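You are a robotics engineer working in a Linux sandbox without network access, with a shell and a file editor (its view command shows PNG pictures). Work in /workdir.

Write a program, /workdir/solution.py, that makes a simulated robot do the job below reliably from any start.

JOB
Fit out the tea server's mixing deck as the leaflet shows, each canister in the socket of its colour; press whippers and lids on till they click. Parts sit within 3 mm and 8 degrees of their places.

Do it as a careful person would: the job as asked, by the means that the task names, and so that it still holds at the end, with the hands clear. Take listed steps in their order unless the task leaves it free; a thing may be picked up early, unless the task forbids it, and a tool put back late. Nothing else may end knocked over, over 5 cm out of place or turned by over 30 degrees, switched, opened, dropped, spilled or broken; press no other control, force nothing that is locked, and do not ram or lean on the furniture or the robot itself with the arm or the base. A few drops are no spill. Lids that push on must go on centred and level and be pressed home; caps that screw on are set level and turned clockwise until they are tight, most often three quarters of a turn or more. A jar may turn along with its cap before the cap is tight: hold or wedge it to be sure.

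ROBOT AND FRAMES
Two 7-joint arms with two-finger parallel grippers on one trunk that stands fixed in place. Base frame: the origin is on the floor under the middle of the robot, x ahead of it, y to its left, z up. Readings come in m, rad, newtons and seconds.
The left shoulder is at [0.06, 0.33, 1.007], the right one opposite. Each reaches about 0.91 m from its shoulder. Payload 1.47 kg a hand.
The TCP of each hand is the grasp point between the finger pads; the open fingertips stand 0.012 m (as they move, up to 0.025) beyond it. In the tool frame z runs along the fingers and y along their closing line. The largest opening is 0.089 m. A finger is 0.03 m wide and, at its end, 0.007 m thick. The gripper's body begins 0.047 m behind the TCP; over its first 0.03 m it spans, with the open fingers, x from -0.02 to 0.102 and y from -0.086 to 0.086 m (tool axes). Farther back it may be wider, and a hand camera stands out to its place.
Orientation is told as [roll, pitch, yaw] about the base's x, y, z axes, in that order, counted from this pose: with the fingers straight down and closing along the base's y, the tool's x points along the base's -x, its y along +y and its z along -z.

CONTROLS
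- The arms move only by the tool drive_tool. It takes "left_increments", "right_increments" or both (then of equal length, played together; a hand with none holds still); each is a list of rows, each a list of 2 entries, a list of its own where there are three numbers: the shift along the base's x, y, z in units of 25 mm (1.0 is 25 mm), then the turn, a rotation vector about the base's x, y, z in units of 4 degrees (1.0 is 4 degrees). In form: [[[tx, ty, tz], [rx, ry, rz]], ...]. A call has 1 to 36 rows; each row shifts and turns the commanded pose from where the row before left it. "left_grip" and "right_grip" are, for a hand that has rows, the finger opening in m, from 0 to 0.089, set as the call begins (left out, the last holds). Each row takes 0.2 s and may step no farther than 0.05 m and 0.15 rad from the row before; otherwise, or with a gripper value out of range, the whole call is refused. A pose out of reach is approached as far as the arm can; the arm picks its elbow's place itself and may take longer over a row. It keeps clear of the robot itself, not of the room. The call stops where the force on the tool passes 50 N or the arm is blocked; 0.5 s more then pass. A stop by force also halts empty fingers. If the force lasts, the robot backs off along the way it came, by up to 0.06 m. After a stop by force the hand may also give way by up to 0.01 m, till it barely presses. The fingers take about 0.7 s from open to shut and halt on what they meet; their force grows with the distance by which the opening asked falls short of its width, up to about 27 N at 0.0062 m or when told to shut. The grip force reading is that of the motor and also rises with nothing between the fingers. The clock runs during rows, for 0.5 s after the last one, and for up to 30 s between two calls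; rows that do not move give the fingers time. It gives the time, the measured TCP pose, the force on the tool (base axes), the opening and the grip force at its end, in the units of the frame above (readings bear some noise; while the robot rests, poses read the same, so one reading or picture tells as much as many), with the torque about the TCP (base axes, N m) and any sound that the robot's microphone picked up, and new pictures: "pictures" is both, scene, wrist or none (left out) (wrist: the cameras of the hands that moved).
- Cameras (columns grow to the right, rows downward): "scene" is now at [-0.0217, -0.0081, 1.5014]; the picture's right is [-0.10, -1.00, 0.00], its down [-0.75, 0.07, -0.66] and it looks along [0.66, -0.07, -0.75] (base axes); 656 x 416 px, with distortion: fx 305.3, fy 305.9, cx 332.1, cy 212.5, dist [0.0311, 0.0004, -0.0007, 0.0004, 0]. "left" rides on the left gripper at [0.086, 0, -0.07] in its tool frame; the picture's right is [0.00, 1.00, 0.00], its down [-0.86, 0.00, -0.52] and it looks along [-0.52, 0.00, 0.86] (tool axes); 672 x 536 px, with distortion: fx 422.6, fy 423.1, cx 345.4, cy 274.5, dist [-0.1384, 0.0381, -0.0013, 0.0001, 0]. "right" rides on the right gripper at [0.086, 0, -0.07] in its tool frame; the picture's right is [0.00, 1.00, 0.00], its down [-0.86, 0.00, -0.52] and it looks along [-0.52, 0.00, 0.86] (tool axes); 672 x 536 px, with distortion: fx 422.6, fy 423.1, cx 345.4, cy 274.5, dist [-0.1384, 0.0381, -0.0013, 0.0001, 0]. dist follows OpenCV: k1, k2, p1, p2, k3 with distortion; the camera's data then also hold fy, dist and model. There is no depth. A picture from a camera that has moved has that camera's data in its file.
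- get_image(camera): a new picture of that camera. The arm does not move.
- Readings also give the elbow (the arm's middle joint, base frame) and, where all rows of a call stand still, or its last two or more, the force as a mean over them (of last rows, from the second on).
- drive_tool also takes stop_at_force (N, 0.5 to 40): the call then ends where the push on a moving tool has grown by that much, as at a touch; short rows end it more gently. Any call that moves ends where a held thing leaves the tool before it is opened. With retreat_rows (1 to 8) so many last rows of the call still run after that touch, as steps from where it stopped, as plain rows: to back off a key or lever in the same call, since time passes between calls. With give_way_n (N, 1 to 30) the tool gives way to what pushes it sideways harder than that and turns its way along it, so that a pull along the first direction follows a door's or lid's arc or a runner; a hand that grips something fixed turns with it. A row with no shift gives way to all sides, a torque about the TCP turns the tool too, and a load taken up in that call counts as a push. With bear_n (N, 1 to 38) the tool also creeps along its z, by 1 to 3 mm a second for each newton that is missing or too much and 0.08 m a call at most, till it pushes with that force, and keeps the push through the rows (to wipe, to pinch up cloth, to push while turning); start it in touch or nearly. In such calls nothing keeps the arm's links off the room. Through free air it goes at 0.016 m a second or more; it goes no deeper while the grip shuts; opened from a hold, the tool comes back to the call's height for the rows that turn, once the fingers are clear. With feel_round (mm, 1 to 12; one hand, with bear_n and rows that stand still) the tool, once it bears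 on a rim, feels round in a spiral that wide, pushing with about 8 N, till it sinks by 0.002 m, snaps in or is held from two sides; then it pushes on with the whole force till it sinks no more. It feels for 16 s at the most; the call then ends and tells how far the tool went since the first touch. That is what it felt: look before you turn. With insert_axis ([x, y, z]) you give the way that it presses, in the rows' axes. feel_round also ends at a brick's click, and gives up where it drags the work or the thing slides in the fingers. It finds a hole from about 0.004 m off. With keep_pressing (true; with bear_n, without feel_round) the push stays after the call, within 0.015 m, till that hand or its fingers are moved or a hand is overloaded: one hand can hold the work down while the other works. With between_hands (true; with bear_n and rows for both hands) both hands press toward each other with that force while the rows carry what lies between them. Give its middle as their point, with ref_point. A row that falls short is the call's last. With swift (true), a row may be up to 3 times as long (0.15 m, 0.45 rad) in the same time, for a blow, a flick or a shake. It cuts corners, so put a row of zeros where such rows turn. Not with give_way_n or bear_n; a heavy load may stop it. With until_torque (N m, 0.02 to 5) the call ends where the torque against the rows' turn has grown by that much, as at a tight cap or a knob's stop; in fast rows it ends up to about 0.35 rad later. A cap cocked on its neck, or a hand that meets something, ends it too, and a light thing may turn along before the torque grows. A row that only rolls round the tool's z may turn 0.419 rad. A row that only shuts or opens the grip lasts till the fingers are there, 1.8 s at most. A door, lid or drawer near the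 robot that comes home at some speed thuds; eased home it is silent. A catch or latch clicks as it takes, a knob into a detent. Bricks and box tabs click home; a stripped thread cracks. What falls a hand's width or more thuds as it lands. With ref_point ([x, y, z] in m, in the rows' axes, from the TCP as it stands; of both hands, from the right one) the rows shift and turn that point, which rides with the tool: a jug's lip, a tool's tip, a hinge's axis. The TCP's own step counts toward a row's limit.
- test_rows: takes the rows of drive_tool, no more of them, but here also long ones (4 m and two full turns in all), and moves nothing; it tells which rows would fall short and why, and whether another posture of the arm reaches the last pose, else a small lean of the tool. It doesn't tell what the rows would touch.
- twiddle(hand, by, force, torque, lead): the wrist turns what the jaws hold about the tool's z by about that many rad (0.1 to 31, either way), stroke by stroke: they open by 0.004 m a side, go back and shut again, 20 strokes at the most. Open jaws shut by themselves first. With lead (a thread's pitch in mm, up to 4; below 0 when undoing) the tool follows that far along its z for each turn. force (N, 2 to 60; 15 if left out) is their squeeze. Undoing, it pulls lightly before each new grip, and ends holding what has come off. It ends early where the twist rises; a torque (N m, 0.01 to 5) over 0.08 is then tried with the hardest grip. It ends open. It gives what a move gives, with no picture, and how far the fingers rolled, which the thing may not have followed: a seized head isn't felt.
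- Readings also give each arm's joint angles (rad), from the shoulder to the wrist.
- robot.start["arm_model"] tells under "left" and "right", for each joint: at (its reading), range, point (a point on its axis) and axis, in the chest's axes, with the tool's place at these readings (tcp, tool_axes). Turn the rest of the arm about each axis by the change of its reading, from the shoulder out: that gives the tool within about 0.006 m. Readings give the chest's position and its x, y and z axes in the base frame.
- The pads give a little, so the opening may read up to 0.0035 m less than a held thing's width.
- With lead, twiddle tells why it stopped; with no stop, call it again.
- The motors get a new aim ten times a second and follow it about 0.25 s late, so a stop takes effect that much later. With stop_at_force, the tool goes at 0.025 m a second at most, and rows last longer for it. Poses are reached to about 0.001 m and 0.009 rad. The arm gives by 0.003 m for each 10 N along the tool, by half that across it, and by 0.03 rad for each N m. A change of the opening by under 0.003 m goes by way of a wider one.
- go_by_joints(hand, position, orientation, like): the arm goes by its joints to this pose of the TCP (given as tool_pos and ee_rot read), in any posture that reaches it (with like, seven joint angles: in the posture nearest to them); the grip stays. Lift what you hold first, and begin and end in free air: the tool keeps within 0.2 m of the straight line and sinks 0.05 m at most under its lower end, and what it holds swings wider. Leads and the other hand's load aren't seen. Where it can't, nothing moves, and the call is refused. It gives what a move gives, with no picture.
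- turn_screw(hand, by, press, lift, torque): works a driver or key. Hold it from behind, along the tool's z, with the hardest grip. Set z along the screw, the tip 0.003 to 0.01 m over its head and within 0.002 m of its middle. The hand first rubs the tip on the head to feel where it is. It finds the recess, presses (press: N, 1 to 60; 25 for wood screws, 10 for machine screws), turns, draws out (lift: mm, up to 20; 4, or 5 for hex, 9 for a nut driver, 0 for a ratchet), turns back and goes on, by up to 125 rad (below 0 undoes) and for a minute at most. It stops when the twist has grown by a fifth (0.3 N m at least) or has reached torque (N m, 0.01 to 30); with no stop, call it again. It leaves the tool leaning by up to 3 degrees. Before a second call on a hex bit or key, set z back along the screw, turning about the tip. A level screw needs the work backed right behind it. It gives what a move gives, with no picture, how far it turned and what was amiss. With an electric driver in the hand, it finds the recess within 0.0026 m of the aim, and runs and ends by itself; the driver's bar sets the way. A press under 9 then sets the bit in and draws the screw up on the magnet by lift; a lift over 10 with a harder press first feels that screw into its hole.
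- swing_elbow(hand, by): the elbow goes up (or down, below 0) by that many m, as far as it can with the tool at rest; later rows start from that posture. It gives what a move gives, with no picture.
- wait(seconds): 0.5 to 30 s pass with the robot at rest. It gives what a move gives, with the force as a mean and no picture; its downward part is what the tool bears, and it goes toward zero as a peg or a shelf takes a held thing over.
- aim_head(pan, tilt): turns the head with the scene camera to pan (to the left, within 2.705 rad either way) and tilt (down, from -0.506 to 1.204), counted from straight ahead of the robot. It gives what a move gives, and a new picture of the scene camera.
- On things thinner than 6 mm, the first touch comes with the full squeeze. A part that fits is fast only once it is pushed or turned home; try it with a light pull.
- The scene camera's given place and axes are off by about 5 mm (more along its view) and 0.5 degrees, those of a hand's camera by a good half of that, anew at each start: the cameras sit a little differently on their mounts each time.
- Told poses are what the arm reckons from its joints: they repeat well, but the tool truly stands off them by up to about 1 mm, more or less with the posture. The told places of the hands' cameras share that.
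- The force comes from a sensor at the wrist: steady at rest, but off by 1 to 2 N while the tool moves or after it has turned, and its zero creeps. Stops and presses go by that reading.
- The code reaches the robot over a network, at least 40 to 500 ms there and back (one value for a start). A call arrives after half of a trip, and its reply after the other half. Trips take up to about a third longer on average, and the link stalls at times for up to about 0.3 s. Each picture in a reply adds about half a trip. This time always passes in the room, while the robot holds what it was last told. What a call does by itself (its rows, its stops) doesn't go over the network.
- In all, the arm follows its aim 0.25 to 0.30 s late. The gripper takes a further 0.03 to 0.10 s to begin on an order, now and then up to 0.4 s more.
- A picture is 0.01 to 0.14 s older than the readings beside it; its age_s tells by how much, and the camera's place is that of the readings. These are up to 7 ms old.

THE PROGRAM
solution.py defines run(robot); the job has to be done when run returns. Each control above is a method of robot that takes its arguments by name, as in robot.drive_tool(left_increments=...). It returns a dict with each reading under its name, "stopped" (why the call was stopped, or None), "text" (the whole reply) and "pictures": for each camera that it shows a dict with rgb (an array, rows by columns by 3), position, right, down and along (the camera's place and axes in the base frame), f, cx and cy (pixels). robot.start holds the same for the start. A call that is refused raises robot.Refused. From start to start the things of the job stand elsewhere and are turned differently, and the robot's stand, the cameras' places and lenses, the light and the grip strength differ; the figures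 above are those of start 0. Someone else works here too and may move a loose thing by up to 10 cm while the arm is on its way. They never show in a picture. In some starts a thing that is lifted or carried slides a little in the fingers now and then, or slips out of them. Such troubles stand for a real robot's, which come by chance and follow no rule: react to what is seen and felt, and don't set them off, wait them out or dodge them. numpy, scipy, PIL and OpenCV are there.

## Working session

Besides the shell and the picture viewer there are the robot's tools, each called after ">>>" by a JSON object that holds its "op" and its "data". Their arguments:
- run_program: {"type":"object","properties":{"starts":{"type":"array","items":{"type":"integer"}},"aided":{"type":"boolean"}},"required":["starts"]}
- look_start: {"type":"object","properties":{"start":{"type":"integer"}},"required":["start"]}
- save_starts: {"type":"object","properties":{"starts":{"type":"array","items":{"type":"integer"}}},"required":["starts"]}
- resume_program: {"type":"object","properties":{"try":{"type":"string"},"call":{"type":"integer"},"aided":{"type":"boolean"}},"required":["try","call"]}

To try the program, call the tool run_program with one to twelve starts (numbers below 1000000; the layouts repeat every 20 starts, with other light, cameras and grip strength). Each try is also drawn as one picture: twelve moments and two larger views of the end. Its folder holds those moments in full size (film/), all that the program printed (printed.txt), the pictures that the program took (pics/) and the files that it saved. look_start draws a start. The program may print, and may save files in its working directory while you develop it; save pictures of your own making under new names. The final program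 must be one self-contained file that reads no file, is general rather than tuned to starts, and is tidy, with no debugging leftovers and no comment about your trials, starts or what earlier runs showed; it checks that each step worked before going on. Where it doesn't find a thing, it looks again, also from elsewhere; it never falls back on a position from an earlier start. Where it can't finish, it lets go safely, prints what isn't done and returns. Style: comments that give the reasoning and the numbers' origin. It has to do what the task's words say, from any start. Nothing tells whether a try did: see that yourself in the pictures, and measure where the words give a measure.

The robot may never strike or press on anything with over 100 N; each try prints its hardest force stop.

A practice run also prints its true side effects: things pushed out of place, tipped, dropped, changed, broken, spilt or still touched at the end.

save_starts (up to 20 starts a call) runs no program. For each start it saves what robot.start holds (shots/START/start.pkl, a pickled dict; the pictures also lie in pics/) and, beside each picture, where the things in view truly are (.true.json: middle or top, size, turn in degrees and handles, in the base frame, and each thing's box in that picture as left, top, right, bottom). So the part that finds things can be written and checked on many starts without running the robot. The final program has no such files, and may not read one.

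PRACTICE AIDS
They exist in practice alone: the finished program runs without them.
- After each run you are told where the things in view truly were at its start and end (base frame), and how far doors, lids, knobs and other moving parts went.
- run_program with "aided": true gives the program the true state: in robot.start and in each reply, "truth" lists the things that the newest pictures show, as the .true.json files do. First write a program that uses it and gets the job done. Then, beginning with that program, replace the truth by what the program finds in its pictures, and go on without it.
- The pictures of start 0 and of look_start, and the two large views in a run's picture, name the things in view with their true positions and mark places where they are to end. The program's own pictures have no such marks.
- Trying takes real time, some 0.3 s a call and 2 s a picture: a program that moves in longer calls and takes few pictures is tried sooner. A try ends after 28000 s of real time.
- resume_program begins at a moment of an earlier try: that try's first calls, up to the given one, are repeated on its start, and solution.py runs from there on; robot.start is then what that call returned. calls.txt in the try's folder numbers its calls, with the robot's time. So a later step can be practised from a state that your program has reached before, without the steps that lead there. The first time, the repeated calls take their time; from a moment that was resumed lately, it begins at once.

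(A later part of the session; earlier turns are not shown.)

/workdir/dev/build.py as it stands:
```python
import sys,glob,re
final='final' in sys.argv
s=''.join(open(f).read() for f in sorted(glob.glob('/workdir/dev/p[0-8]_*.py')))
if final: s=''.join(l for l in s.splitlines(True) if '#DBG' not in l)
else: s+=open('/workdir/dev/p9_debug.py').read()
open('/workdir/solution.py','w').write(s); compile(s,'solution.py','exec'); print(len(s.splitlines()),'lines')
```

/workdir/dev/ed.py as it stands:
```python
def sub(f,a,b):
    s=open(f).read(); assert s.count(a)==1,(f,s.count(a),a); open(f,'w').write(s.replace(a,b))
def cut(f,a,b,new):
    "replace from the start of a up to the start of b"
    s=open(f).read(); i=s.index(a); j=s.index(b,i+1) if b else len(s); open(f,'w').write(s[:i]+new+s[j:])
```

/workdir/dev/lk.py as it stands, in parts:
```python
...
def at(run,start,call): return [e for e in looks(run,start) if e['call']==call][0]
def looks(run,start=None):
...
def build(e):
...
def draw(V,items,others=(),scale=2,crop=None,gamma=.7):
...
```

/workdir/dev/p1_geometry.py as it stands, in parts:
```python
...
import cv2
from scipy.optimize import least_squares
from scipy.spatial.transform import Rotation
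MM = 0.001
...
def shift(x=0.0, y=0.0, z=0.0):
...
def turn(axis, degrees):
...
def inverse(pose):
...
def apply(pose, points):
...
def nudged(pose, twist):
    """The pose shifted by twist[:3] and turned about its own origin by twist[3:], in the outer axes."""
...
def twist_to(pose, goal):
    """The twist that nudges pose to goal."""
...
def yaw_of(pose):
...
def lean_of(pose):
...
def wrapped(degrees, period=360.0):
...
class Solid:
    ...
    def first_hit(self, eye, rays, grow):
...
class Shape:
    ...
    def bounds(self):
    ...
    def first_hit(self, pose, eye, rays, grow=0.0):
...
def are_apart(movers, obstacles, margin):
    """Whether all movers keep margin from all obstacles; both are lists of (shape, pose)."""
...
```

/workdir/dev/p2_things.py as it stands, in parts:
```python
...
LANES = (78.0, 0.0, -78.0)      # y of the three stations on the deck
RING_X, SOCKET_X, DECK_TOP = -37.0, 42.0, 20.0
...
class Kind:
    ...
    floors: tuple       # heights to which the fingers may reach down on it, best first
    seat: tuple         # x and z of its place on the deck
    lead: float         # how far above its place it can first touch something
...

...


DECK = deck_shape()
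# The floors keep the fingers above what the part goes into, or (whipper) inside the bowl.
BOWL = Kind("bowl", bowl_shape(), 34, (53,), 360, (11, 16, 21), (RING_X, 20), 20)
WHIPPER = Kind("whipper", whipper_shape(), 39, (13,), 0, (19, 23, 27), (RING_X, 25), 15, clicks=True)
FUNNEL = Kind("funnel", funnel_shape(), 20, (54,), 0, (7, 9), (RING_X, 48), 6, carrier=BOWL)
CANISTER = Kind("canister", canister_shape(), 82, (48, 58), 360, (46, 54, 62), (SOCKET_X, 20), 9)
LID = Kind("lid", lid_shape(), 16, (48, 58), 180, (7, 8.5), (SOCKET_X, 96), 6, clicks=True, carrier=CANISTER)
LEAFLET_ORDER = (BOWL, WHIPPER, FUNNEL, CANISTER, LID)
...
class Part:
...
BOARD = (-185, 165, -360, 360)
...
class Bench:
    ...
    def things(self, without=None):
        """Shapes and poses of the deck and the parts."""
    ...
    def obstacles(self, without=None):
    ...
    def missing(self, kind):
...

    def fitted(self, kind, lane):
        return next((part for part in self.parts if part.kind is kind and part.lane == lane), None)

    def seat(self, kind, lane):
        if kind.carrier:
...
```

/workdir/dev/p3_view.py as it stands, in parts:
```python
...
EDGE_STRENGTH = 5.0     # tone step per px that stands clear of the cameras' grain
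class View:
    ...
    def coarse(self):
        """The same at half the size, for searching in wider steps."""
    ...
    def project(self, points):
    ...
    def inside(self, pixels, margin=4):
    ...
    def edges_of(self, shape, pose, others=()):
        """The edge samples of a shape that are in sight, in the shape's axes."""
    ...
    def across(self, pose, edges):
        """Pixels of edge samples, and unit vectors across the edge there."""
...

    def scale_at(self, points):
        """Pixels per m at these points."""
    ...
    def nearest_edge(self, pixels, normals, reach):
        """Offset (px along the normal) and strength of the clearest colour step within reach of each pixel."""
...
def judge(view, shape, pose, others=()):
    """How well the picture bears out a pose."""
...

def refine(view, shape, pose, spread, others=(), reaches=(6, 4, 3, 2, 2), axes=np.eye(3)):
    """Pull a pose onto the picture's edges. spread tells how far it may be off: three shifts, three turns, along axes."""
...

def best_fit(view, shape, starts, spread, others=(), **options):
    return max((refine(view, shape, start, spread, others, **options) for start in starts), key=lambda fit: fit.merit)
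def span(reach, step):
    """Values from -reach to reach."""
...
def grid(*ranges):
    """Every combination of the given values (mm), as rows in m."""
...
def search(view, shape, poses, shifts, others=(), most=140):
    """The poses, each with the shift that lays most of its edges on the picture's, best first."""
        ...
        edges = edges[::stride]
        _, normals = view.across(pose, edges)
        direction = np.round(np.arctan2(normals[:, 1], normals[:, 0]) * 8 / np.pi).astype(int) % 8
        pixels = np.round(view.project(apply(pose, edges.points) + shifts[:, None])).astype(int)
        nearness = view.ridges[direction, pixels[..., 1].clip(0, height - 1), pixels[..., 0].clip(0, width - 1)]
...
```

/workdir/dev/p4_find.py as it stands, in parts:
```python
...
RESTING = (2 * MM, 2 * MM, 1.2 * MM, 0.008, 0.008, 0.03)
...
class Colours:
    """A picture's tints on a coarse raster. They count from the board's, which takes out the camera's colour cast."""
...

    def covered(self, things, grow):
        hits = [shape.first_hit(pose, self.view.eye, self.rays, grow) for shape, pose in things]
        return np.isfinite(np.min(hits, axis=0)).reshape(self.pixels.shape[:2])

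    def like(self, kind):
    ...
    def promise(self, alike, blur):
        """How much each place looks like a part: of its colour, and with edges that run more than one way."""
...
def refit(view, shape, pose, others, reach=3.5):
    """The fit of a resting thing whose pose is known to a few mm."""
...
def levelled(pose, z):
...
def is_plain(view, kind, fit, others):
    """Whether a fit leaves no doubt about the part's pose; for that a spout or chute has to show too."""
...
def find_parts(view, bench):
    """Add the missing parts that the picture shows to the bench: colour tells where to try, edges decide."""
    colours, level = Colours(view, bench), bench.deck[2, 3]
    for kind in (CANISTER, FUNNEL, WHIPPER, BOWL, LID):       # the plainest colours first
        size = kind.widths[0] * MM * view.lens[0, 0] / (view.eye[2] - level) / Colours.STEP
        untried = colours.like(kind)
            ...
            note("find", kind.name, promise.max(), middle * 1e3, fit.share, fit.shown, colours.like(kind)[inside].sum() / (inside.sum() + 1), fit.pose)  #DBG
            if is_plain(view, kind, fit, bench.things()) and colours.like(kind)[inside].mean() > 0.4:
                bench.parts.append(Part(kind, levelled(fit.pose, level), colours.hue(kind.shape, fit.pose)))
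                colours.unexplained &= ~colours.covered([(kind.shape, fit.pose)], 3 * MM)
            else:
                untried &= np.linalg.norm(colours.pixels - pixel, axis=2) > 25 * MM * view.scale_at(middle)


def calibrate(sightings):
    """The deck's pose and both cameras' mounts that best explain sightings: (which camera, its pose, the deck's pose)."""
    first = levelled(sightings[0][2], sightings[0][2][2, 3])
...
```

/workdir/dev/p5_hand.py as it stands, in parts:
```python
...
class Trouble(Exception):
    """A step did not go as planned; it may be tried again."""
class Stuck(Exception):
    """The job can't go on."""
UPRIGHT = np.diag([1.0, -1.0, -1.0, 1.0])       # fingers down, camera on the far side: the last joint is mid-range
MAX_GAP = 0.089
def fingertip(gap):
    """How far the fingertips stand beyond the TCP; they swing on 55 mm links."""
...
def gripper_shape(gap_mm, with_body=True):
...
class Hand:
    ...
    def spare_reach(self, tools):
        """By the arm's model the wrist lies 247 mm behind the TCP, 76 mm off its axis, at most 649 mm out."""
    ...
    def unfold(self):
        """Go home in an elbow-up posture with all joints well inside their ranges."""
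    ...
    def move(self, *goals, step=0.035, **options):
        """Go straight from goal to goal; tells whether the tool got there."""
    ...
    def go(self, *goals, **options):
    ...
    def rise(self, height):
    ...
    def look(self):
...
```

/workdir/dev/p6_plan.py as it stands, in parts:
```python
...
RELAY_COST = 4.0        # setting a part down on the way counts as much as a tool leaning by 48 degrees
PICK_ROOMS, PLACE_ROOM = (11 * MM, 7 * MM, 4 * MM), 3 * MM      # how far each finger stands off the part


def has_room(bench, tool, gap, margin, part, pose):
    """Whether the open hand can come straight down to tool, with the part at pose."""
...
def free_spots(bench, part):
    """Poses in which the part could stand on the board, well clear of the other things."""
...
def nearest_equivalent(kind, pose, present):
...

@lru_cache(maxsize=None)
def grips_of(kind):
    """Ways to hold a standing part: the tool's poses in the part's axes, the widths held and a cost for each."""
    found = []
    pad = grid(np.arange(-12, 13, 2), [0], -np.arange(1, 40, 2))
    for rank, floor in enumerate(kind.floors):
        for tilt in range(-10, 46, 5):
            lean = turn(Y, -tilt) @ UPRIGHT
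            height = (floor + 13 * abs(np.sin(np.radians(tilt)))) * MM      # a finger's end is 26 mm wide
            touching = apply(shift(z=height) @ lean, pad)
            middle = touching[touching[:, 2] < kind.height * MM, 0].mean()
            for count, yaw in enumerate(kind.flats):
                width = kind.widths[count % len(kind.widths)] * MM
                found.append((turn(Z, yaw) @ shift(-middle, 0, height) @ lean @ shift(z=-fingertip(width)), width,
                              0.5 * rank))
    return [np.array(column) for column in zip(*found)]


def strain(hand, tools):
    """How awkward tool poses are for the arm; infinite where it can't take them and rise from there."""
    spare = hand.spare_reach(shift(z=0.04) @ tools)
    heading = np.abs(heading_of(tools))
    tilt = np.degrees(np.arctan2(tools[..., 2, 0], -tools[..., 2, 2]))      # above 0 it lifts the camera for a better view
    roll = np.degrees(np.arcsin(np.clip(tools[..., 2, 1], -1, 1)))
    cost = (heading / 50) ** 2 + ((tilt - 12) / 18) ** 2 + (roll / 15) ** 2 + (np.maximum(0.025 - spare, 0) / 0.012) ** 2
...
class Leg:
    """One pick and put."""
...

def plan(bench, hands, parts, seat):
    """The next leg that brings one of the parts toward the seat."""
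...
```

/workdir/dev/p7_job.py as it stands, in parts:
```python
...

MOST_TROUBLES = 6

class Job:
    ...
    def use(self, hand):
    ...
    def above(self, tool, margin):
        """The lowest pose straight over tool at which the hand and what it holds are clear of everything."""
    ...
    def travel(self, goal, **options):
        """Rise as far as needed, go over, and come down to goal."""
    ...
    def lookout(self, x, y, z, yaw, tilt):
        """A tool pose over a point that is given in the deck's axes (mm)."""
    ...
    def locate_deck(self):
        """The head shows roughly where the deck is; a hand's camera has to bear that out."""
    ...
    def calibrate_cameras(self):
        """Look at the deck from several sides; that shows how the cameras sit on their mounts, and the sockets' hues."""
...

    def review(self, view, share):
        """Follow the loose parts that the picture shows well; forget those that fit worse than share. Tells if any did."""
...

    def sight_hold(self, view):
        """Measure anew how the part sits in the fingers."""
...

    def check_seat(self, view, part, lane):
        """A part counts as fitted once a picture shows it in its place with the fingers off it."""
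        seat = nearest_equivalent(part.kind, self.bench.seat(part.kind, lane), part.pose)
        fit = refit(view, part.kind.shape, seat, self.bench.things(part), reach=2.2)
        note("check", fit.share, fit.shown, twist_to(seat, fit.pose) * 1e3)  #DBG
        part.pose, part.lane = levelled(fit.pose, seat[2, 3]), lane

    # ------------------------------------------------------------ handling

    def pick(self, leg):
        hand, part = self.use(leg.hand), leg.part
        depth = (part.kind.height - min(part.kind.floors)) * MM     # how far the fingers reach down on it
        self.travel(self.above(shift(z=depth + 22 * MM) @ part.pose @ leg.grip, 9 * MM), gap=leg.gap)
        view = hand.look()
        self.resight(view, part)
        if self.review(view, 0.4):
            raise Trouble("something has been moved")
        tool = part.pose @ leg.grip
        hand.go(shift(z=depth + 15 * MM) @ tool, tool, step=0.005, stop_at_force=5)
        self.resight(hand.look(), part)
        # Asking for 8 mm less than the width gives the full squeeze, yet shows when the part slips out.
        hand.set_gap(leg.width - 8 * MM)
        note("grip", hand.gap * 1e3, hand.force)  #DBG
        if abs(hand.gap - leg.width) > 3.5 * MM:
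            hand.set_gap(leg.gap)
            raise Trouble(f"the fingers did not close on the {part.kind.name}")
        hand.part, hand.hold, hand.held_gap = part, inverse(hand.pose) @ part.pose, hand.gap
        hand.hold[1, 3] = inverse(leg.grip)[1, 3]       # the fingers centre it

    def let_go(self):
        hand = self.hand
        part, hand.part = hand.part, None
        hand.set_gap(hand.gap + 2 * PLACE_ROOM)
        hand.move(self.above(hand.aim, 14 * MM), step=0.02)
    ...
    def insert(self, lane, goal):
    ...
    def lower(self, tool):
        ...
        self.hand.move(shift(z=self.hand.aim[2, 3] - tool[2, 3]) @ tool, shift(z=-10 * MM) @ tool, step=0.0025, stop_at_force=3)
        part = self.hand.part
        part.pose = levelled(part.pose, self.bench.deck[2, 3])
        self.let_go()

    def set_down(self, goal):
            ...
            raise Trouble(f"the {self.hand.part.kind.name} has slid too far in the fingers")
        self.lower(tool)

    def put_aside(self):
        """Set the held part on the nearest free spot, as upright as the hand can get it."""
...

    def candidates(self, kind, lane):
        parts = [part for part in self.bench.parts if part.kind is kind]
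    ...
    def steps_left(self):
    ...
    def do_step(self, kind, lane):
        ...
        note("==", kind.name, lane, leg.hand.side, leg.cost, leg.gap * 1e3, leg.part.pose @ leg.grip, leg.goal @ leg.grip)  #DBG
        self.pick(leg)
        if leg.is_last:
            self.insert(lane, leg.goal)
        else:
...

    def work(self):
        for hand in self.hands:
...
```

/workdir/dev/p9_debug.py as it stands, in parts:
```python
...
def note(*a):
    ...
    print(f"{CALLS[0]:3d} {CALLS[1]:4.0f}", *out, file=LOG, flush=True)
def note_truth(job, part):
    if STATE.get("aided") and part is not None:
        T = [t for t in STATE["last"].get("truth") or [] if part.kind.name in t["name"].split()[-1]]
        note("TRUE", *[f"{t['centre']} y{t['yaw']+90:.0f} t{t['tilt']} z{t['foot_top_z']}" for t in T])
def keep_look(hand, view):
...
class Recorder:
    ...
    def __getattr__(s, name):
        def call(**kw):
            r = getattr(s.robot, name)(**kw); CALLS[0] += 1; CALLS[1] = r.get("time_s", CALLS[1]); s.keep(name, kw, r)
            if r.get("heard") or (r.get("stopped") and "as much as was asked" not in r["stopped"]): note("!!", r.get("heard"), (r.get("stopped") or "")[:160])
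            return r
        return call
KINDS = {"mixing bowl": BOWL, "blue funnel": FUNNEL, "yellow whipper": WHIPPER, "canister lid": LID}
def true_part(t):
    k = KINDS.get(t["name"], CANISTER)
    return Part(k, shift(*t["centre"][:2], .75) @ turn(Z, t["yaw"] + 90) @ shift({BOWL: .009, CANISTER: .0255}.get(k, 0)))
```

```bash
cd /workdir/dev; cat > /tmp/e.py <<'E'
import sys; sys.path.insert(0,'/workdir/dev')
from ed import *
# ---- several views in refine
cut('p3_view.py','def refine(','def best_fit','''def pulls(view, shape, pose, others, reach):
    """For each edge sample: how far off the picture's edge lies, how a twist changes that, its weight and its leeway."""
    edges = view.edges_of(shape, pose, others)
    if len(edges) < 12:
        return np.zeros((0, 9))
    pixels, normals = view.across(pose, edges)
    slack = edges.slack * view.scale_at(apply(pose, edges.points))
    offset, strength = view.nearest_edge(pixels, normals, reach + slack)
    slopes = [((view.project(apply(nudged(pose, step), edges.points)) - pixels) * normals).sum(1) / 1e-5
              for step in np.eye(6) * 1e-5]
    trust = np.clip(strength / EDGE_STRENGTH - 0.6, 0, 1) * edges.weight / (1 + 2 * slack) ** 2
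    return np.column_stack([offset, *slopes, trust, 0.3 * reach + slack])


def refine(view, shape, pose, spread, others=(), reaches=(6, 4, 3, 2, 2), axes=np.eye(3), more_views=()):
    """Pull a pose onto the picture's edges. spread tells how far it may be off: three shifts, three turns, along axes."""
    anchor, both = pose, np.kron(np.eye(2), axes)
    stiffness = both @ np.diag(np.asarray(spread, float) ** -2) @ both.T
    for reach in reaches:
        rows = np.vstack([pulls(each, shape, pose, others, reach) for each in (view, *more_views)])
        offset, slopes, trust, leeway = rows[:, 0], rows[:, 1:7], rows[:, 7], rows[:, 8]
        twist = np.zeros(6)
        for _ in range(5):
            # Neighbouring samples err together, so each counts as a reading good to 1 px only.
            weight = trust / (1 + ((offset - slopes @ twist) / leeway) ** 2) ** 2
            twist = np.linalg.solve(slopes.T @ (slopes * weight[:, None]) + stiffness,
                                    slopes.T @ (weight * offset) + stiffness @ twist_to(pose, anchor))
        pose = nudged(pose, twist)
    return judge(view, shape, pose, others)


''')
sub('p3_view.py','''    def scale_at(self''','''    def on_ridges(self, pose, edges):
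        """Pixels of edge samples, and which of the eight directions runs across each."""
        pixels, normals = self.across(pose, edges)
        return pixels, np.round(np.arctan2(normals[:, 1], normals[:, 0]) * 8 / np.pi).astype(int) % 8

    def scale_at(self''')
sub('p3_view.py','''        _, normals = view.across(pose, edges)
        direction = np.round(np.arctan2(normals[:, 1], normals[:, 0]) * 8 / np.pi).astype(int) % 8
''','''        _, direction = view.on_ridges(pose, edges)
''')
# ---- kinds
sub('p2_things.py','''    seat: tuple         # x and z''','''    waists: tuple       # where it can be held from any side: lowest and highest z, and the width if that differs
    seat: tuple         # x and z''')
sub('p2_things.py','(11, 16, 21), (RING_X','(11, 16, 21), ((0, 34),), (RING_X')
sub('p2_things.py','(19, 23, 27), (RING_X','(19, 23, 27), ((2, 38), (0, 2, 32)), (RING_X')
sub('p2_things.py','(7, 9), (RING_X','(7, 9), ((6, 20),), (RING_X')
sub('p2_things.py','(46, 54, 62), (SOCKET_X','(46, 54, 62), ((0, 80),), (SOCKET_X')
sub('p2_things.py','(7, 8.5), (SOCKET_X','(7, 8.5), ((6.3, 16),), (SOCKET_X')
sub('p2_things.py','''    def fitted(self''','''    def missing_kinds(self):
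        """The plainest colours come first."""
        return [kind for kind in (CANISTER, FUNNEL, WHIPPER, BOWL, LID) if self.missing(kind)]

    def stands(self, pose):
        """Whether a part in this pose stands upright on the board."""
        return lean_of(pose) < 2.5 and abs(pose[2, 3] - self.deck[2, 3]) < 2.5 * MM

    def strays(self):
        """The parts that neither stand on the board nor are fitted, the uppermost first."""
        strays = [part for part in self.parts if part.lane is None and not self.stands(part.pose)]
        return sorted(strays, key=lambda part: -apply(part.pose, part.kind.shape.bounds.middle)[2])

    def fitted(self''')
# ---- finders
sub('p4_find.py','''    """Add the missing parts that the picture shows to the bench: colour tells where to try, edges decide."""
    colours, level = Colours(view, bench), bench.deck[2, 3]
    for kind in (CANISTER, FUNNEL, WHIPPER, BOWL, LID):       # the plainest colours first
''','''    """Add the missing parts that stand on the board: colour tells where to try, edges decide. Gives the places left in doubt."""
    colours, level, doubts = Colours(view, bench), bench.deck[2, 3], []
    for kind in bench.missing_kinds():
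''')
sub('p4_find.py','''            if is_plain(view, kind, fit, bench.things()) and colours.like(kind)[inside].mean() > 0.4:
''','''            if bench.is_on_board(fit.pose[:3, 3]) and is_plain(view, kind, fit, bench.things()) and colours.like(kind)[inside].mean() > 0.4:
''')
sub('p4_find.py','''> 25 * MM * view.scale_at(middle)
''','''> 25 * MM * view.scale_at(middle)
                if promise.max() > 0.2 and bench.is_on_board(middle):
                    doubts.append(middle)
    return doubts
''')
sub('p2_things.py','''    def stands(self''','''    def is_on_board(self, point):
        (x, y, _), (x0, x1, y0, y1) = apply(inverse(self.deck), point) / MM, BOARD
        return x0 - 20 < x < x1 + 20 and y0 - 120 < y < y1 + 120

    def stands(self''')
sub('p4_find.py','''    def covered(self, things, grow):
        hits = [shape.first_hit(pose, self.view.eye, self.rays, grow) for shape, pose in things]
        return np.isfinite(np.min(hits, axis=0)).reshape(self.pixels.shape[:2])
''','''    def depth(self, things, grow):
        hits = [shape.first_hit(pose, self.view.eye, self.rays, grow) for shape, pose in things]
        return np.min(hits, axis=0).reshape(self.pixels.shape[:2])

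    def covered(self, things, grow):
        return np.isfinite(self.depth(things, grow))
''')
sub('p4_find.py','def calibrate(','''def evidence(views, bench, kind, points):
    """By view, edge direction and point in space: how much speaks for an edge of a part that the bench doesn't know."""
    volumes, possible = [], np.ones(len(points), bool)
    for view in views:
        ridges = view.coarse.ridges - 0.3
        known = np.zeros(ridges.shape, np.uint8)
        for shape, pose in bench.things():
            edges = view.edges_of(shape, pose, [thing for thing in bench.things() if thing[1] is not pose])
            pixels, direction = view.coarse.on_ridges(pose, edges)
            for near in (-1, 0, 1):
                known[(direction + near) % 8, pixels[:, 1].round().astype(int), pixels[:, 0].round().astype(int)] = 1
        ridges = np.array([np.where(cv2.dilate(mask, np.ones((5, 5))), np.minimum(ridge, 0), cv2.dilate(ridge, np.ones((3, 3))))
                           for ridge, mask in zip(ridges, known)])
        colours, pixels = Colours(view, bench), view.project(points)
        seen = view.inside(pixels)
        column, row = (pixels * seen[:, None]).astype(int).T
        raster = row // Colours.STEP, column // Colours.STEP
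        seen &= np.linalg.norm(points - view.eye, axis=1) < colours.depth(view.blockers + bench.obstacles(), 0)[raster] + 3 * MM
        possible &= ~seen | cv2.dilate(colours.like(kind).astype(np.uint8), np.ones((5, 5)))[raster].astype(bool)
        volumes.append(ridges[:, row // 2, column // 2] * seen)
    return np.where(possible, volumes, np.float32(-0.5))


def attitudes(kind):
    """All the ways in which a part can be turned, about 14 degrees apart."""
    for lean in np.linspace(0, 180, 13):
        for azimuth in np.linspace(0, 360, 1 + int(24 * np.sin(np.radians(lean))), endpoint=False):
            for spin in range(0, kind.period or 1, 36 if kind is BOWL else 15):
                yield turn(Z, azimuth) @ turn(Y, lean) @ turn(Z, spin)


def find_fallen(views, bench, kind, middle):
    """The pose of a part that lies in any way within 70 mm of middle, from several views; or None."""
    shape, cell, others = kind.shape, 2.5 * MM, bench.things()
    rim = int(np.linalg.norm(shape.bounds.half) / cell) + 2
    size = np.array([57, 57, 56]) + 2 * rim
    corner = np.r_[middle[:2] - 28 * cell, bench.deck[2, 3]] - rim * cell
    points = corner + cell * np.indices(size).reshape(3, -1).T
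    volumes = evidence(views, bench, kind, points)
    # The part's middle is tried where edges that all views agree on lie thickest.
    thick = gaussian_filter(np.maximum(volumes.max(1).sum(0) - 0.7, 0).reshape(size), 0.4 * rim)
    places = np.arange(len(points)).reshape(size)[rim:-rim, rim:-rim, rim:-rim].ravel()
    places = np.sort(places[np.argsort(thick.ravel()[places])[-6000:]])
    middle, strides = points[places].mean(0), np.array([size[1] * size[2], size[2], 1])
    found = []
    for attitude in attitudes(kind):
        pose, scores = shift(*middle) @ attitude @ shift(*-shape.bounds.middle), 0
        for view, volume in zip(views, volumes):
            edges = view.edges_of(shape, pose)
            stride = 1 + len(edges) // 45
            edges = edges[::stride]
            offsets = np.round((apply(pose, edges.points) - middle) / cell).astype(int) @ strides
            offsets += view.on_ridges(pose, edges)[1] * len(points)
            scores = scores + stride * edges.weight @ volume.ravel()[offsets[:, None] + places]
        found.append((scores.max(), shift(*points[places[scores.argmax()]] - middle) @ pose))
    best, best_merit = None, 0
    for _, start in sorted(found, key=lambda entry: -entry[0])[:30]:
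        pose = refine(views[0], shape, start, [5 * MM] * 3 + [0.15] * 3, others, (9, 7, 5, 4, 3, 3), more_views=views[1:]).pose
        # The views disagree by up to 1 mm, so each may shift the pose a little before it judges.
        fits = [refine(view, shape, pose, [0.5 * MM] * 3 + [0.005] * 3, others, (3, 2)) for view in views]
        share = np.average([fit.share for fit in fits], weights=[fit.shown + 1e-3 for fit in fits])
        merit = sum(fit.merit for fit in fits)
        rests = are_apart([(shape, pose)], bench.obstacles(), -3 * MM) and not are_apart([(shape, pose)], bench.obstacles(), 3 * MM)
        if merit > best_merit:  #DBG
            note("fallen", kind.name, _, share, merit, rests, pose, apply(pose, shape.bounds.middle) * 1e3)  #DBG
        if rests and share > 0.68 and merit > best_merit:
            best, best_merit = pose, merit
    return best


def calibrate(''')
sub('p1_geometry.py','from scipy.optimize','from scipy.ndimage import gaussian_filter\nfrom scipy.optimize')
# ---- planning
sub('p6_plan.py','''def strain(''','''@lru_cache(maxsize=None)
def odd_grips_of(kind):
    """Ways to hold a part from any side, given as by grips_of. Small patches and long levers cost more."""
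    found = []
    pad = grid(np.arange(-12, 13, 2), [0], -np.arange(0.5, 36, 1))
    step = max(2.5, kind.height / 12)
    for count, yaw in enumerate(kind.flats):
        for low, high, *width in kind.waists:
            width = (width or [kind.widths[count % len(kind.widths)]])[0] * MM
            half = 4 * MM if len(kind.widths) == 1 else 24 * MM       # of the face that a pad meets
            for tilt in range(0, 360, 10):
                lean = turn(Y, -tilt) @ UPRIGHT
                tips = grid(span(15, 5), [0], np.arange(low - 10, high + 10, step))
                points = tips[:, None] + apply(lean, pad)
                touching = (np.abs(points[..., 0]) < half) & (points[..., 2] > low * MM) & (points[..., 2] < high * MM)
                for tip, patch, touches in zip(tips, points, touching):
                    if touches.sum() >= 7:
                        lever = np.linalg.norm(patch[touches].mean(0) - Z * kind.height * MM / 2)
                        found.append((turn(Z, yaw) @ shift(*tip) @ lean @ shift(z=-fingertip(width)), width,
                                      90 / touches.sum() + lever / (12 * MM)))
    return [np.array(column) for column in zip(*found)]


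def strain(''')
sub('p6_plan.py','''def plan(bench''','''def lean_cost(leans):
    """Let go within 25 degrees of upright, a part settles on its foot. Failing that it is laid on its side for another go."""
    return np.where(leans < 25, (leans / 8) ** 2, 25 + np.abs(leans - 90) / 3)


def plan_rest(bench, hand, part, hold, width):
    """The pose, on a free spot and as upright as the hand can get it, in which to let go of a held part; or None."""
    shape = part.kind.shape
    poses = []
    for heading in span(120, 15):
        for tilt in range(-45, 56, 5):
            pose = turn(Z, heading) @ turn(Y, -tilt) @ UPRIGHT @ hold
            poses.append(shift(*-apply(pose, shape.bounds.middle)[:2], -apply(pose, shape.skeleton)[:, 2].min()) @ pose)
    spots = np.unique([spot[:3, 3] for spot in free_spots(bench, part)], axis=0)
    goals = np.array([shift(*spot) @ poses for spot in spots]).reshape(-1, 4, 4)
    costs = (lean_cost(np.degrees(np.arccos(goals[:, 2, 2].clip(-1, 1)))) + strain(hand, goals @ inverse(hold))
             + 3 * np.linalg.norm(goals[:, :3, 3] - part.pose[:3, 3], axis=1))
    for index in np.argsort(costs)[:min(np.isfinite(costs).sum(), 1500)]:
        goal = goals[index]
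        if (are_apart([(shape, goal)], bench.things(part), 22 * MM)
                and has_room(bench, goal @ inverse(hold), width + 2 * PLACE_ROOM, 1.2 * MM, part, goal)):
            return goal, costs[index]
    return None, np.inf


def plan_rescue(bench, hands, part):
    """A leg that takes a part, however it lies, to a free spot; or None."""
    grips, widths, grip_costs = odd_grips_of(part.kind)
    tools = part.pose @ grips
    # The tool's tilt at which the part would stand upright tells how far it will still lean at best.
    upright = np.degrees(np.arctan2(grips[:, 2, 0], -grips[:, 2, 2]))
    leans = np.abs(upright - upright.clip(-35, 50))
    costs = np.array([grip_costs + strain(hand, tools) + np.where(leans < 25, lean_cost(leans), 25) for hand in hands])
    costs += np.maximum(np.abs(upright - 12) - 20, 0) / 8
    ends = tools[:, 2, 3] + fingertip(widths) * tools[:, 2, 2] - 13 * MM * np.abs(tools[:, 2, 0])
    costs[:, ends < bench.deck[2, 3] + 1.5 * MM] = np.inf
    best, tries = None, 0
    for index in np.argsort(costs, axis=None)[:min(np.isfinite(costs).sum(), 6000)]:
        h, g = np.unravel_index(index, costs.shape)
        if not are_apart([(gripper_shape(round(widths[g] / MM) + 3), grips[g])], [(part.kind.shape, np.eye(4))], 0):
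            continue
        gap = next((gap for gap in widths[g] + 2 * np.array(RESCUE_ROOMS) if has_room(bench, tools[g], gap, 1.5 * MM, part, part.pose)), None)
        if gap is not None:
            goal, cost = plan_rest(bench, hands[h], part, inverse(grips[g]), widths[g])
            note("rescue option", hands[h].side, costs[h, g], cost, tools[g], gap * 1e3)  #DBG
            if goal is not None and (best is None or cost + costs[h, g] < best.cost):
                best = Leg(part, hands[h], grips[g], widths[g], gap, goal, cost + costs[h, g], is_last=False)
            tries += 1
            if tries >= 25 or (best and lean_of(best.goal) < 25):
                break
    return best


def plan(bench''')
sub('p6_plan.py','''# how far each finger stands off the part
''','''# how far each finger stands off the part
RESCUE_ROOMS = (9 * MM, 5 * MM, 3 * MM)
''')
E
python3 /tmp/e.py && python3 build.py
```

```text
1618 lines
```

```bash
cd /workdir/dev; cat > /tmp/e.py <<'E'
import sys; sys.path.insert(0,'/workdir/dev')
from ed import *
cut('p7_job.py','    def review(','    def sight_hold','''    def survey(self, tool):
        """A picture from that tool pose, taken by the hand that gets there best."""
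        hand = self.use(max(self.hands, key=lambda hand: hand.spare_reach(tool) + 0.04 * (hand is self.hand)))
        self.travel(tool, gap=MAX_GAP)
        return hand.look()

    def review(self, view, share):
        """Follow the loose parts that the picture shows well; forget those that fit worse than share. Tells if any did."""
        gone = []
        for part in self.bench.parts:
            if part.lane is None and self.bench.stands(part.pose):
                others = self.bench.things(part)
                if judge(view, part.kind.shape, part.pose, others).shown > 0.55:
                    fit = refit(view, part.kind.shape, part.pose, others)
                    if fit.share > 0.85:
                        part.pose = levelled(fit.pose, part.pose[2, 3])
                    elif fit.share < share:
                        note("gone", part.kind.name, fit.share, fit.shown, part.pose)  #DBG
                        gone.append(part)
        self.bench.parts = [part for part in self.bench.parts if part not in gone]
        return bool(gone)

    def examine(self, point):
        """Look at a place from three sides for missing parts that have fallen over or onto other things."""
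        target, views = shift(*point[:2], self.bench.deck[2, 3] + 35 * MM), []
        for heading, tilts in ((0, (45,)), (65, range(0, 50, 10)), (-65, range(0, 50, 10))):
            tools = [target @ turn(Z, heading) @ turn(Y, -tilt) @ UPRIGHT @ shift(z=-0.12 / np.cos(np.radians(tilt))) for tilt in tilts]
            tools = [tool for tool in tools if max(hand.spare_reach(tool) for hand in self.hands) > 0.015]
            if tools:
                views.append(self.survey(self.above(tools[0], 25 * MM)))
        note("examine", point * 1e3, len(views))  #DBG
        note_truth(self, self.bench.missing_kinds()[0])  #DBG
        if len(views) < 2:
            return
        for kind in self.bench.missing_kinds():
            while self.bench.missing(kind) and (pose := find_fallen(views, self.bench, kind, point)) is not None:
                hue = np.nanmedian([Colours(view, self.bench).hue(kind.shape, pose) for view in views])
                self.bench.parts.append(Part(kind, levelled(pose, self.bench.deck[2, 3]) if self.bench.stands(pose) else pose, hue))

    def take_stock(self, near=None):
        """Look round from above until every part is known; after trouble first, and more closely, at the point near."""
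        places = [(-75, -250), (-75, 250), (-40, 0), (-130, -150), (-130, 150), (-20, -380), (-20, 380), (-150, -330), (-150, 330)]
        if near is not None:
            x, y, _ = apply(inverse(self.bench.deck), near) / MM
            places = [(min(x - 45, -30), y)] + sorted(places, key=lambda place: np.hypot(place[0] + 45 - x, place[1] - y))
        examined = []
        for place in places:
            view = self.survey(self.lookout(*place, 230, 0, 27))
            self.review(view, 0.52)
            doubts = find_parts(view, self.bench) + [near]
            if place is places[-1]:     # a grey part hardly shows on the grey deck
                doubts += [apply(self.bench.deck, [x * MM, y * MM, 0]) for x in (RING_X, SOCKET_X) for y in LANES]
            for point in doubts if near is not None else []:
                if self.bench.missing_kinds() and all(np.linalg.norm((point - other)[:2]) > 45 * MM for other in examined):
                    examined.append(point)
                    self.examine(point)
            if not self.bench.missing_kinds():
                return
        reason = "not to be found: " + ", ".join(kind.name for kind in self.bench.missing_kinds())
        raise Trouble(reason) if near is None else Stuck(reason)

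    def resight(self, view, part):
        """Correct the pose of a loose part from a close picture."""
        fit = refit(view, part.kind.shape, part.pose, self.bench.things(part))
        note("resight", fit.share, fit.shown, twist_to(part.pose, fit.pose)[[0, 1, 2, 5]] * 1e3)  #DBG
        stands = self.bench.stands(part.pose)
        if fit.share > 0.72:
            part.pose = levelled(fit.pose, part.pose[2, 3]) if stands else fit.pose
        elif stands or (fit.share < 0.5 and fit.shown > 0.3):
            self.bench.parts.remove(part)
            raise Trouble(f"the {part.kind.name} is no longer where it was")

''')
cut('p7_job.py','    def check_seat(','    # ------------------------------------------------------------ handling','''    def check_seat(self, view, part, lane):
        """A part counts as fitted once a picture shows it in its place with the fingers off it, or it has clicked there."""
        seat = nearest_equivalent(part.kind, self.bench.seat(part.kind, lane), part.pose)
        fit = refit(view, part.kind.shape, seat, self.bench.things(part), reach=2.2)
        note("check", fit.share, fit.shown, twist_to(seat, fit.pose) * 1e3)  #DBG
        if fit.share < 0.6 and not part.kind.clicks:
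            self.bench.parts.remove(part)
            raise Trouble(f"the {part.kind.name} is not in its place")
        part.pose, part.lane = levelled(fit.pose, seat[2, 3]), lane

    def inspect(self):
        """From straight above spouts and chutes show too. What is amiss, and can still be taken off, is done again."""
        bench, amiss = self.bench, []
        view = self.survey(self.lookout(-125, 0, 215, 0, 30))
        deck = refit(view, DECK, bench.deck, bench.things()[1:], reach=5)
        note("inspect deck", deck.share, deck.shown, twist_to(bench.deck, deck.pose) * 1e3)  #DBG
        for part in bench.parts:
            if part.lane is not None and not bench.is_pinned(part):
                shape, others = part.kind.shape, bench.things(part)
                starts = search(view, shape, [part.pose @ turn(Z, angle) for angle in span(14 if part.kind is BOWL else 0, 2)],
                                grid(span(2.5, 0.5), span(2.5, 0.5), [0]), others, most=400)
                fit = best_fit(view, shape, starts[:3] + [part.pose], RESTING, others, reaches=(3, 2, 2))
                turned = wrapped(yaw_of(fit.pose) - yaw_of(bench.deck)) if part.kind.period else 0
                note("inspect", part.kind.name, part.lane, fit.share, fit.shown, turned, twist_to(part.pose, fit.pose)[:3] * 1e3)  #DBG
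                if fit.shown > 0.25 and fit.share < 0.5:
                    amiss.append(part)
                elif abs(turned) > 6:       # 8 degrees are allowed
                    part.pose, part.lane = levelled(fit.pose, part.pose[2, 3]), None
        bench.parts = [part for part in bench.parts if part not in amiss]
        if amiss or bench.strays():
            raise Trouble("a part is not in its place")

''')
sub('p2_things.py','''    def seat(self''','''    def is_pinned(self, part):
        """Whether a fitted part has clicked in, or lies under one that has."""
        cover = {BOWL: WHIPPER, CANISTER: LID}.get(part.kind, part.kind)
        return cover.clicks and self.fitted(cover, part.lane) is not None

    def seat(self''')
sub('p7_job.py','''        depth = (part.kind.height - min(part.kind.floors)) * MM     # how far the fingers reach down on it
        self.travel(self.above(shift(z=depth + 22 * MM) @ part.pose @ leg.grip, 9 * MM), gap=leg.gap)
''','''        fingers = apply(leg.grip, gripper_shape(round(leg.width / MM), with_body=False).skeleton)
        depth = apply(part.pose, part.kind.shape.skeleton)[:, 2].max() - apply(part.pose, fingers)[:, 2].min()
        self.travel(self.above(shift(z=depth + 22 * MM) @ part.pose @ leg.grip, 9 * MM), gap=leg.gap)
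''')
sub('p7_job.py','''        part = self.hand.part
        part.pose = levelled(part.pose, self.bench.deck[2, 3])
        self.let_go()
''','''        return self.let_go()
''')
sub('p7_job.py','''        self.lower(tool)

''','''        part = self.lower(tool)
        part.pose = levelled(part.pose, self.bench.deck[2, 3])

''')
cut('p7_job.py','    def put_aside(','    def candidates','''    def put_aside(self, goal=None):
        """Set the held part on a free spot, as upright as the hand can get it. How it settles has to be seen anew."""
        hand = self.hand
        if goal is None:
            goal, _ = plan_rest(self.bench, hand, hand.part, hand.hold, hand.gap)
        if goal is None:
            raise Stuck(f"there is no place to put the {hand.part.kind.name} down")
        tool = goal @ inverse(hand.hold)
        note("aside", goal, tool)  #DBG
        self.travel(self.above(tool, 20 * MM))
        self.bench.parts.remove(self.lower(tool))

    # ------------------------------------------------------------ the whole

    def recover(self):
        """After any trouble: empty the hand, get clear, and see where everything is."""
        hand = self.hand
        if hand.part:
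            self.put_aside()
        if hand.lost in self.bench.parts:
            self.bench.parts.remove(hand.lost)
        near = hand.pose[:3, 3]
        hand.rise(max(self.bench.deck[2, 3] + 0.14 - near[2], 0))
        self.take_stock(near)

    def rescue(self, part):
        """Bring a fallen part nearer to standing on the board. If it is hemmed in, its nearest neighbour goes first."""
        movable = [other for other in self.bench.parts if other.lane is None or not self.bench.is_pinned(other)]
        movable.sort(key=lambda other: np.linalg.norm(other.pose[:3, 3] - part.pose[:3, 3]))
        leg = next(filter(None, (plan_rescue(self.bench, self.hands, other) for other in movable[:3])), None)
        if leg is None:
            raise Stuck(f"there is no way to take hold of the fallen {part.kind.name}")
        note("== rescue", leg.part.kind.name, leg.hand.side, leg.cost, leg.gap * 1e3, leg.part.pose @ leg.grip, leg.goal @ leg.grip, leg.goal)  #DBG
        self.pick(leg)
        leg.part.lane = None
        self.put_aside(leg.goal)
        self.recover()

''')
cut('p7_job.py','    def work(',None,'''    def advance(self):
        """Do the next thing that needs doing."""
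        if self.bench.strays():
            return self.rescue(self.bench.strays()[0])
        kind, lane = self.steps_left()[0]
        self.do_step(kind, lane)
        if all(other is not kind for other, _ in self.steps_left()) and kind is not WHIPPER:
            self.inspect()

    def work(self):
        for hand in self.hands:
            hand.unfold()
        self.locate_deck()
        self.calibrate_cameras()
        step, troubles = self.take_stock, 0
        for _ in range(MOST_STEPS):
            try:
                step()
                if step == self.advance:
                    for hand in self.hands:
                        hand.mishaps.clear()
                if not self.steps_left():
                    return
                step = self.advance
            except Trouble as trouble:
                print("Trouble:", trouble)
                note("TROUBLE", trouble)  #DBG
                step, troubles = self.recover, troubles + 1
                self.hand.mishaps.append(self.hand.aim)
                if troubles > MOST_TROUBLES:
                    break
        raise Stuck("too much has gone wrong")

    def withdraw(self):
        """Leave nothing in the fingers, and the hand clear of everything."""
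        hand = self.hand
        if hand.part:
            try:
                self.put_aside()
            except (Stuck, Trouble):
                if hand.part:
                    self.lower(shift(z=self.bench.deck[2, 3] - hand.part.pose[2, 3]) @ hand.aim)
        hand.rise(max(hand.home[2, 3] - hand.pose[2, 3], 0))
        hand.move(hand.home)


def run(robot):
    robot = Recorder(robot)  #DBG
    job = Job(robot)
    for action in (job.work, job.withdraw):
        try:
            action()
        except (Stuck, Trouble, robot.Refused) as reason:
            print("Stopped:", reason)
    left = ", ".join(f"{kind.name} {lane + 1}" for kind, lane in job.steps_left())
    print(f"Not done (counted from the left): {left}" if left else "All parts are fitted.")
''')
sub('p7_job.py','MOST_TROUBLES = 6','MOST_TROUBLES, MOST_STEPS = 14, 70')
sub('p7_job.py','''        self.pick(leg)
        if leg.is_last:''','''        self.pick(leg)
        stage(self, kind, lane)  #DBG
        if leg.is_last:''')
# ---- debug
sub('p9_debug.py','''def note_truth(job, part):
    if STATE.get("aided") and part is not None:
        T = [t for t in STATE["last"].get("truth") or [] if part.kind.name in t["name"].split()[-1]]
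''','''STAGING = True
RNG = np.random.default_rng()
PLAN = {k: int(RNG.integers(3)) for k in LEAFLET_ORDER if RNG.random() < 0.6}
def stage(job, kind, lane):
    if STAGING and PLAN.get(kind) == lane:
        del PLAN[kind]; STATE["armed"] = True
def note_truth(job, kind):
    if STATE.get("aided"):
        T = [t for t in STATE["last"].get("truth") or [] if kind.name in t["name"].split()[-1]]
''')
sub('p9_debug.py','''        def call(**kw):
''','''        def call(**kw):
            if name == "drive_tool" and STATE.pop("armed", False):
                hand = STATE["job"].hand; key, grip = hand.side + "_increments", hand.side + "_grip"
                rows = kw[key]; k = int(RNG.integers(min(3, len(rows)), len(rows) + 1)); tip = RNG.random() < 0.4
                extra = [[[0, 0, 0.2], [float(a), float(b), 0]] for a, b in [RNG.uniform([-1.2, -1.9], [1.2, 0])] * 5] if tip else []
                note("STAGED", hand.part.kind.name, k, len(rows), tip)
                call(**{key: rows[:k] + extra})
                call(**{key: [Hand.STILL] * 3, grip: min(hand.gap + 0.022, MAX_GAP)})
                back = [[[0, 0, 0], [-v for v in row[1]]] for row in extra]
                call(**{key: [[[0, 0, 0.6], [0, 0, 0]]] * 2 + back})
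                return call(**{key: [Hand.STILL], grip: hand.held_gap - 0.008})
''')
E
python3 /tmp/e.py && python3 build.py && cat > t21.py <<'E'
from lk import *
import time
for k in LEAFLET_ORDER:
    t=time.time(); g,w,c=odd_grips_of(k); print(k.name,len(g),round(time.time()-t,1),c.min().round(2),c.max().round(2),len(list(attitudes(k))))
L=looks(11,12); 
for e in L[-10:]: print(e['call'],e['side'],e['tool'][:3,3].round(3))
es=[at(11,12,c) for c in (80,86,92)]
Vs=[build(e)[0] for e in es]; B=build(es[0])[1]
t=time.time(); p=find_fallen(Vs,B,WHIPPER,np.array([.70,-.04,.78])); print(time.time()-t)
if p is not None:
    tile([draw(V,[(WHIPPER.shape,p)],scale=3,crop=200) for V in Vs],3,'/tmp/a.png')
    class R: start=pickle.load(open('/workdir/shots/0/start.pkl','rb'))
    H=[Hand(R,'left'),Hand(R,'right')]; part=Part(WHIPPER,p); B.parts.append(part)
    t=time.time(); leg=plan_rescue(B,H,part); print(time.time()-t); note(leg.hand.side,p@leg.grip,leg.goal,leg.goal@leg.grip)
E
python3 t21.py
```

```text
1727 lines
bowl 50272 2.4 0.66 14.22 1890
whipper 54944 2.7 0.65 14.44 189
funnel 31184 1.4 1.77 13.61 189
canister 14236 0.7 0.25 16.59 4536
lid 10100 0.4 0.72 14.72 2268
80 right [0.606 0.027 0.978]
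83 left [0.561 0.1   0.98 ]
86 right [ 0.65  -0.05   0.981]
89 left [0.616 0.201 0.98 ]
92 right [ 0.559 -0.2    0.98 ]
95 left [0.541 0.28  0.98 ]
97 left [0.672 0.33  0.98 ]
100 right [ 0.614 -0.301  0.98 ]
102 right [ 0.539 -0.379  0.98 ]
104 right [ 0.668 -0.431  0.98 ]
  0    0 fallen whipper 65.93 0.87 62.19 True <691 -50 790 h176 t68> [708.9 -52.0 782.5]
  0    0 fallen whipper 53.75 0.88 63.94 True <691 -50 790 h174 t68> [708.9 -51.9 782.5]
  0    0 fallen whipper 43.61 0.88 64.62 True <691 -50 790 h173 t68> [708.9 -51.9 782.5]
5.889210224151611
  0    0 rescue option right 38.33 26.49 <719 -55 801 h-7 t9> 23.00
  0    0 rescue option right 38.65 26.49 <722 -55 800 h-7 t9> 23.00
  0    0 rescue option right 39.10 26.49 <725 -55 799 h-7 t9> 23.00
  0    0 rescue option left 39.11 26.49 <717 -46 802 h1 t17> 23.00
  0    0 rescue option right 39.32 27.91 <715 -54 800 h-7 t18> 23.00
  0    0 rescue option left 39.43 27.91 <715 -54 800 h-7 t18> 23.00
  0    0 rescue option left 39.52 26.49 <720 -46 801 h1 t17> 19.00
  0    0 rescue option right 41.04 27.91 <714 -55 806 h-7 t18> 23.00
  0    0 rescue option left 41.13 27.91 <714 -55 806 h-7 t18> 23.00
  0    0 rescue option right 41.29 27.91 <717 -55 805 h-7 t18> 23.00
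  0    0 rescue option left 41.55 27.91 <717 -55 805 h-7 t18> 23.00
  0    0 rescue option right 41.56 27.91 <720 -55 804 h-7 t18> 23.00
  0    0 rescue option right 41.68 26.49 <715 -55 809 h-7 t9> 31.00
  0    0 rescue option right 41.73 26.49 <718 -55 807 h-7 t9> 23.00
  0    0 rescue option right 41.82 27.91 <723 -55 803 h-7 t18> 23.00
  0    0 rescue option right 41.88 26.49 <712 -55 810 h-7 t9> 31.00
  0    0 rescue option right 41.96 26.49 <721 -55 806 h-7 t9> 23.00
  0    0 rescue option right 42.02 27.91 <714 -45 805 h1 t23> 31.00
  0    0 rescue option left 42.02 27.91 <714 -45 805 h1 t23> 31.00
  0    0 rescue option left 42.08 27.91 <720 -55 804 h-7 t18> 23.00
  0    0 rescue option right 42.22 26.49 <724 -56 805 h-7 t9> 23.00
  0    0 rescue option left 42.27 27.91 <717 -46 804 h1 t23> 31.00
  0    0 rescue option right 42.27 27.91 <717 -46 804 h1 t23> 31.00
  0    0 rescue option left 42.31 29.94 <716 -55 802 h-7 t28> 23.00
  0    0 rescue option right 42.31 29.94 <716 -55 802 h-7 t28> 23.00
2.6446802616119385
  0    0 right <719 -55 801 h-7 t9> <531.0 -49.9 765.7 y0.0 l90.0> <553 -50 787 h0 t30>
```

```bash
cd /workdir/dev; cat > /tmp/e.py <<'E'
import sys; sys.path.insert(0,'/workdir/dev')
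from ed import *
sub('p6_plan.py','''    grips, widths, grip_costs = odd_grips_of(part.kind)
''','''    if not all(are_apart([(part.kind.shape, shift(z=up * MM) @ part.pose)], bench.things(part), -3 * MM) for up in range(6, 80, 6)):
        return None     # it lies under something
    grips, widths, grip_costs = odd_grips_of(part.kind)
''')
sub('p6_plan.py','''            note("rescue option", hands[h].side, costs[h, g], cost, tools[g], gap * 1e3)  #DBG
''','')
E
python3 /tmp/e.py && python3 build.py
```

```text
1728 lines
```

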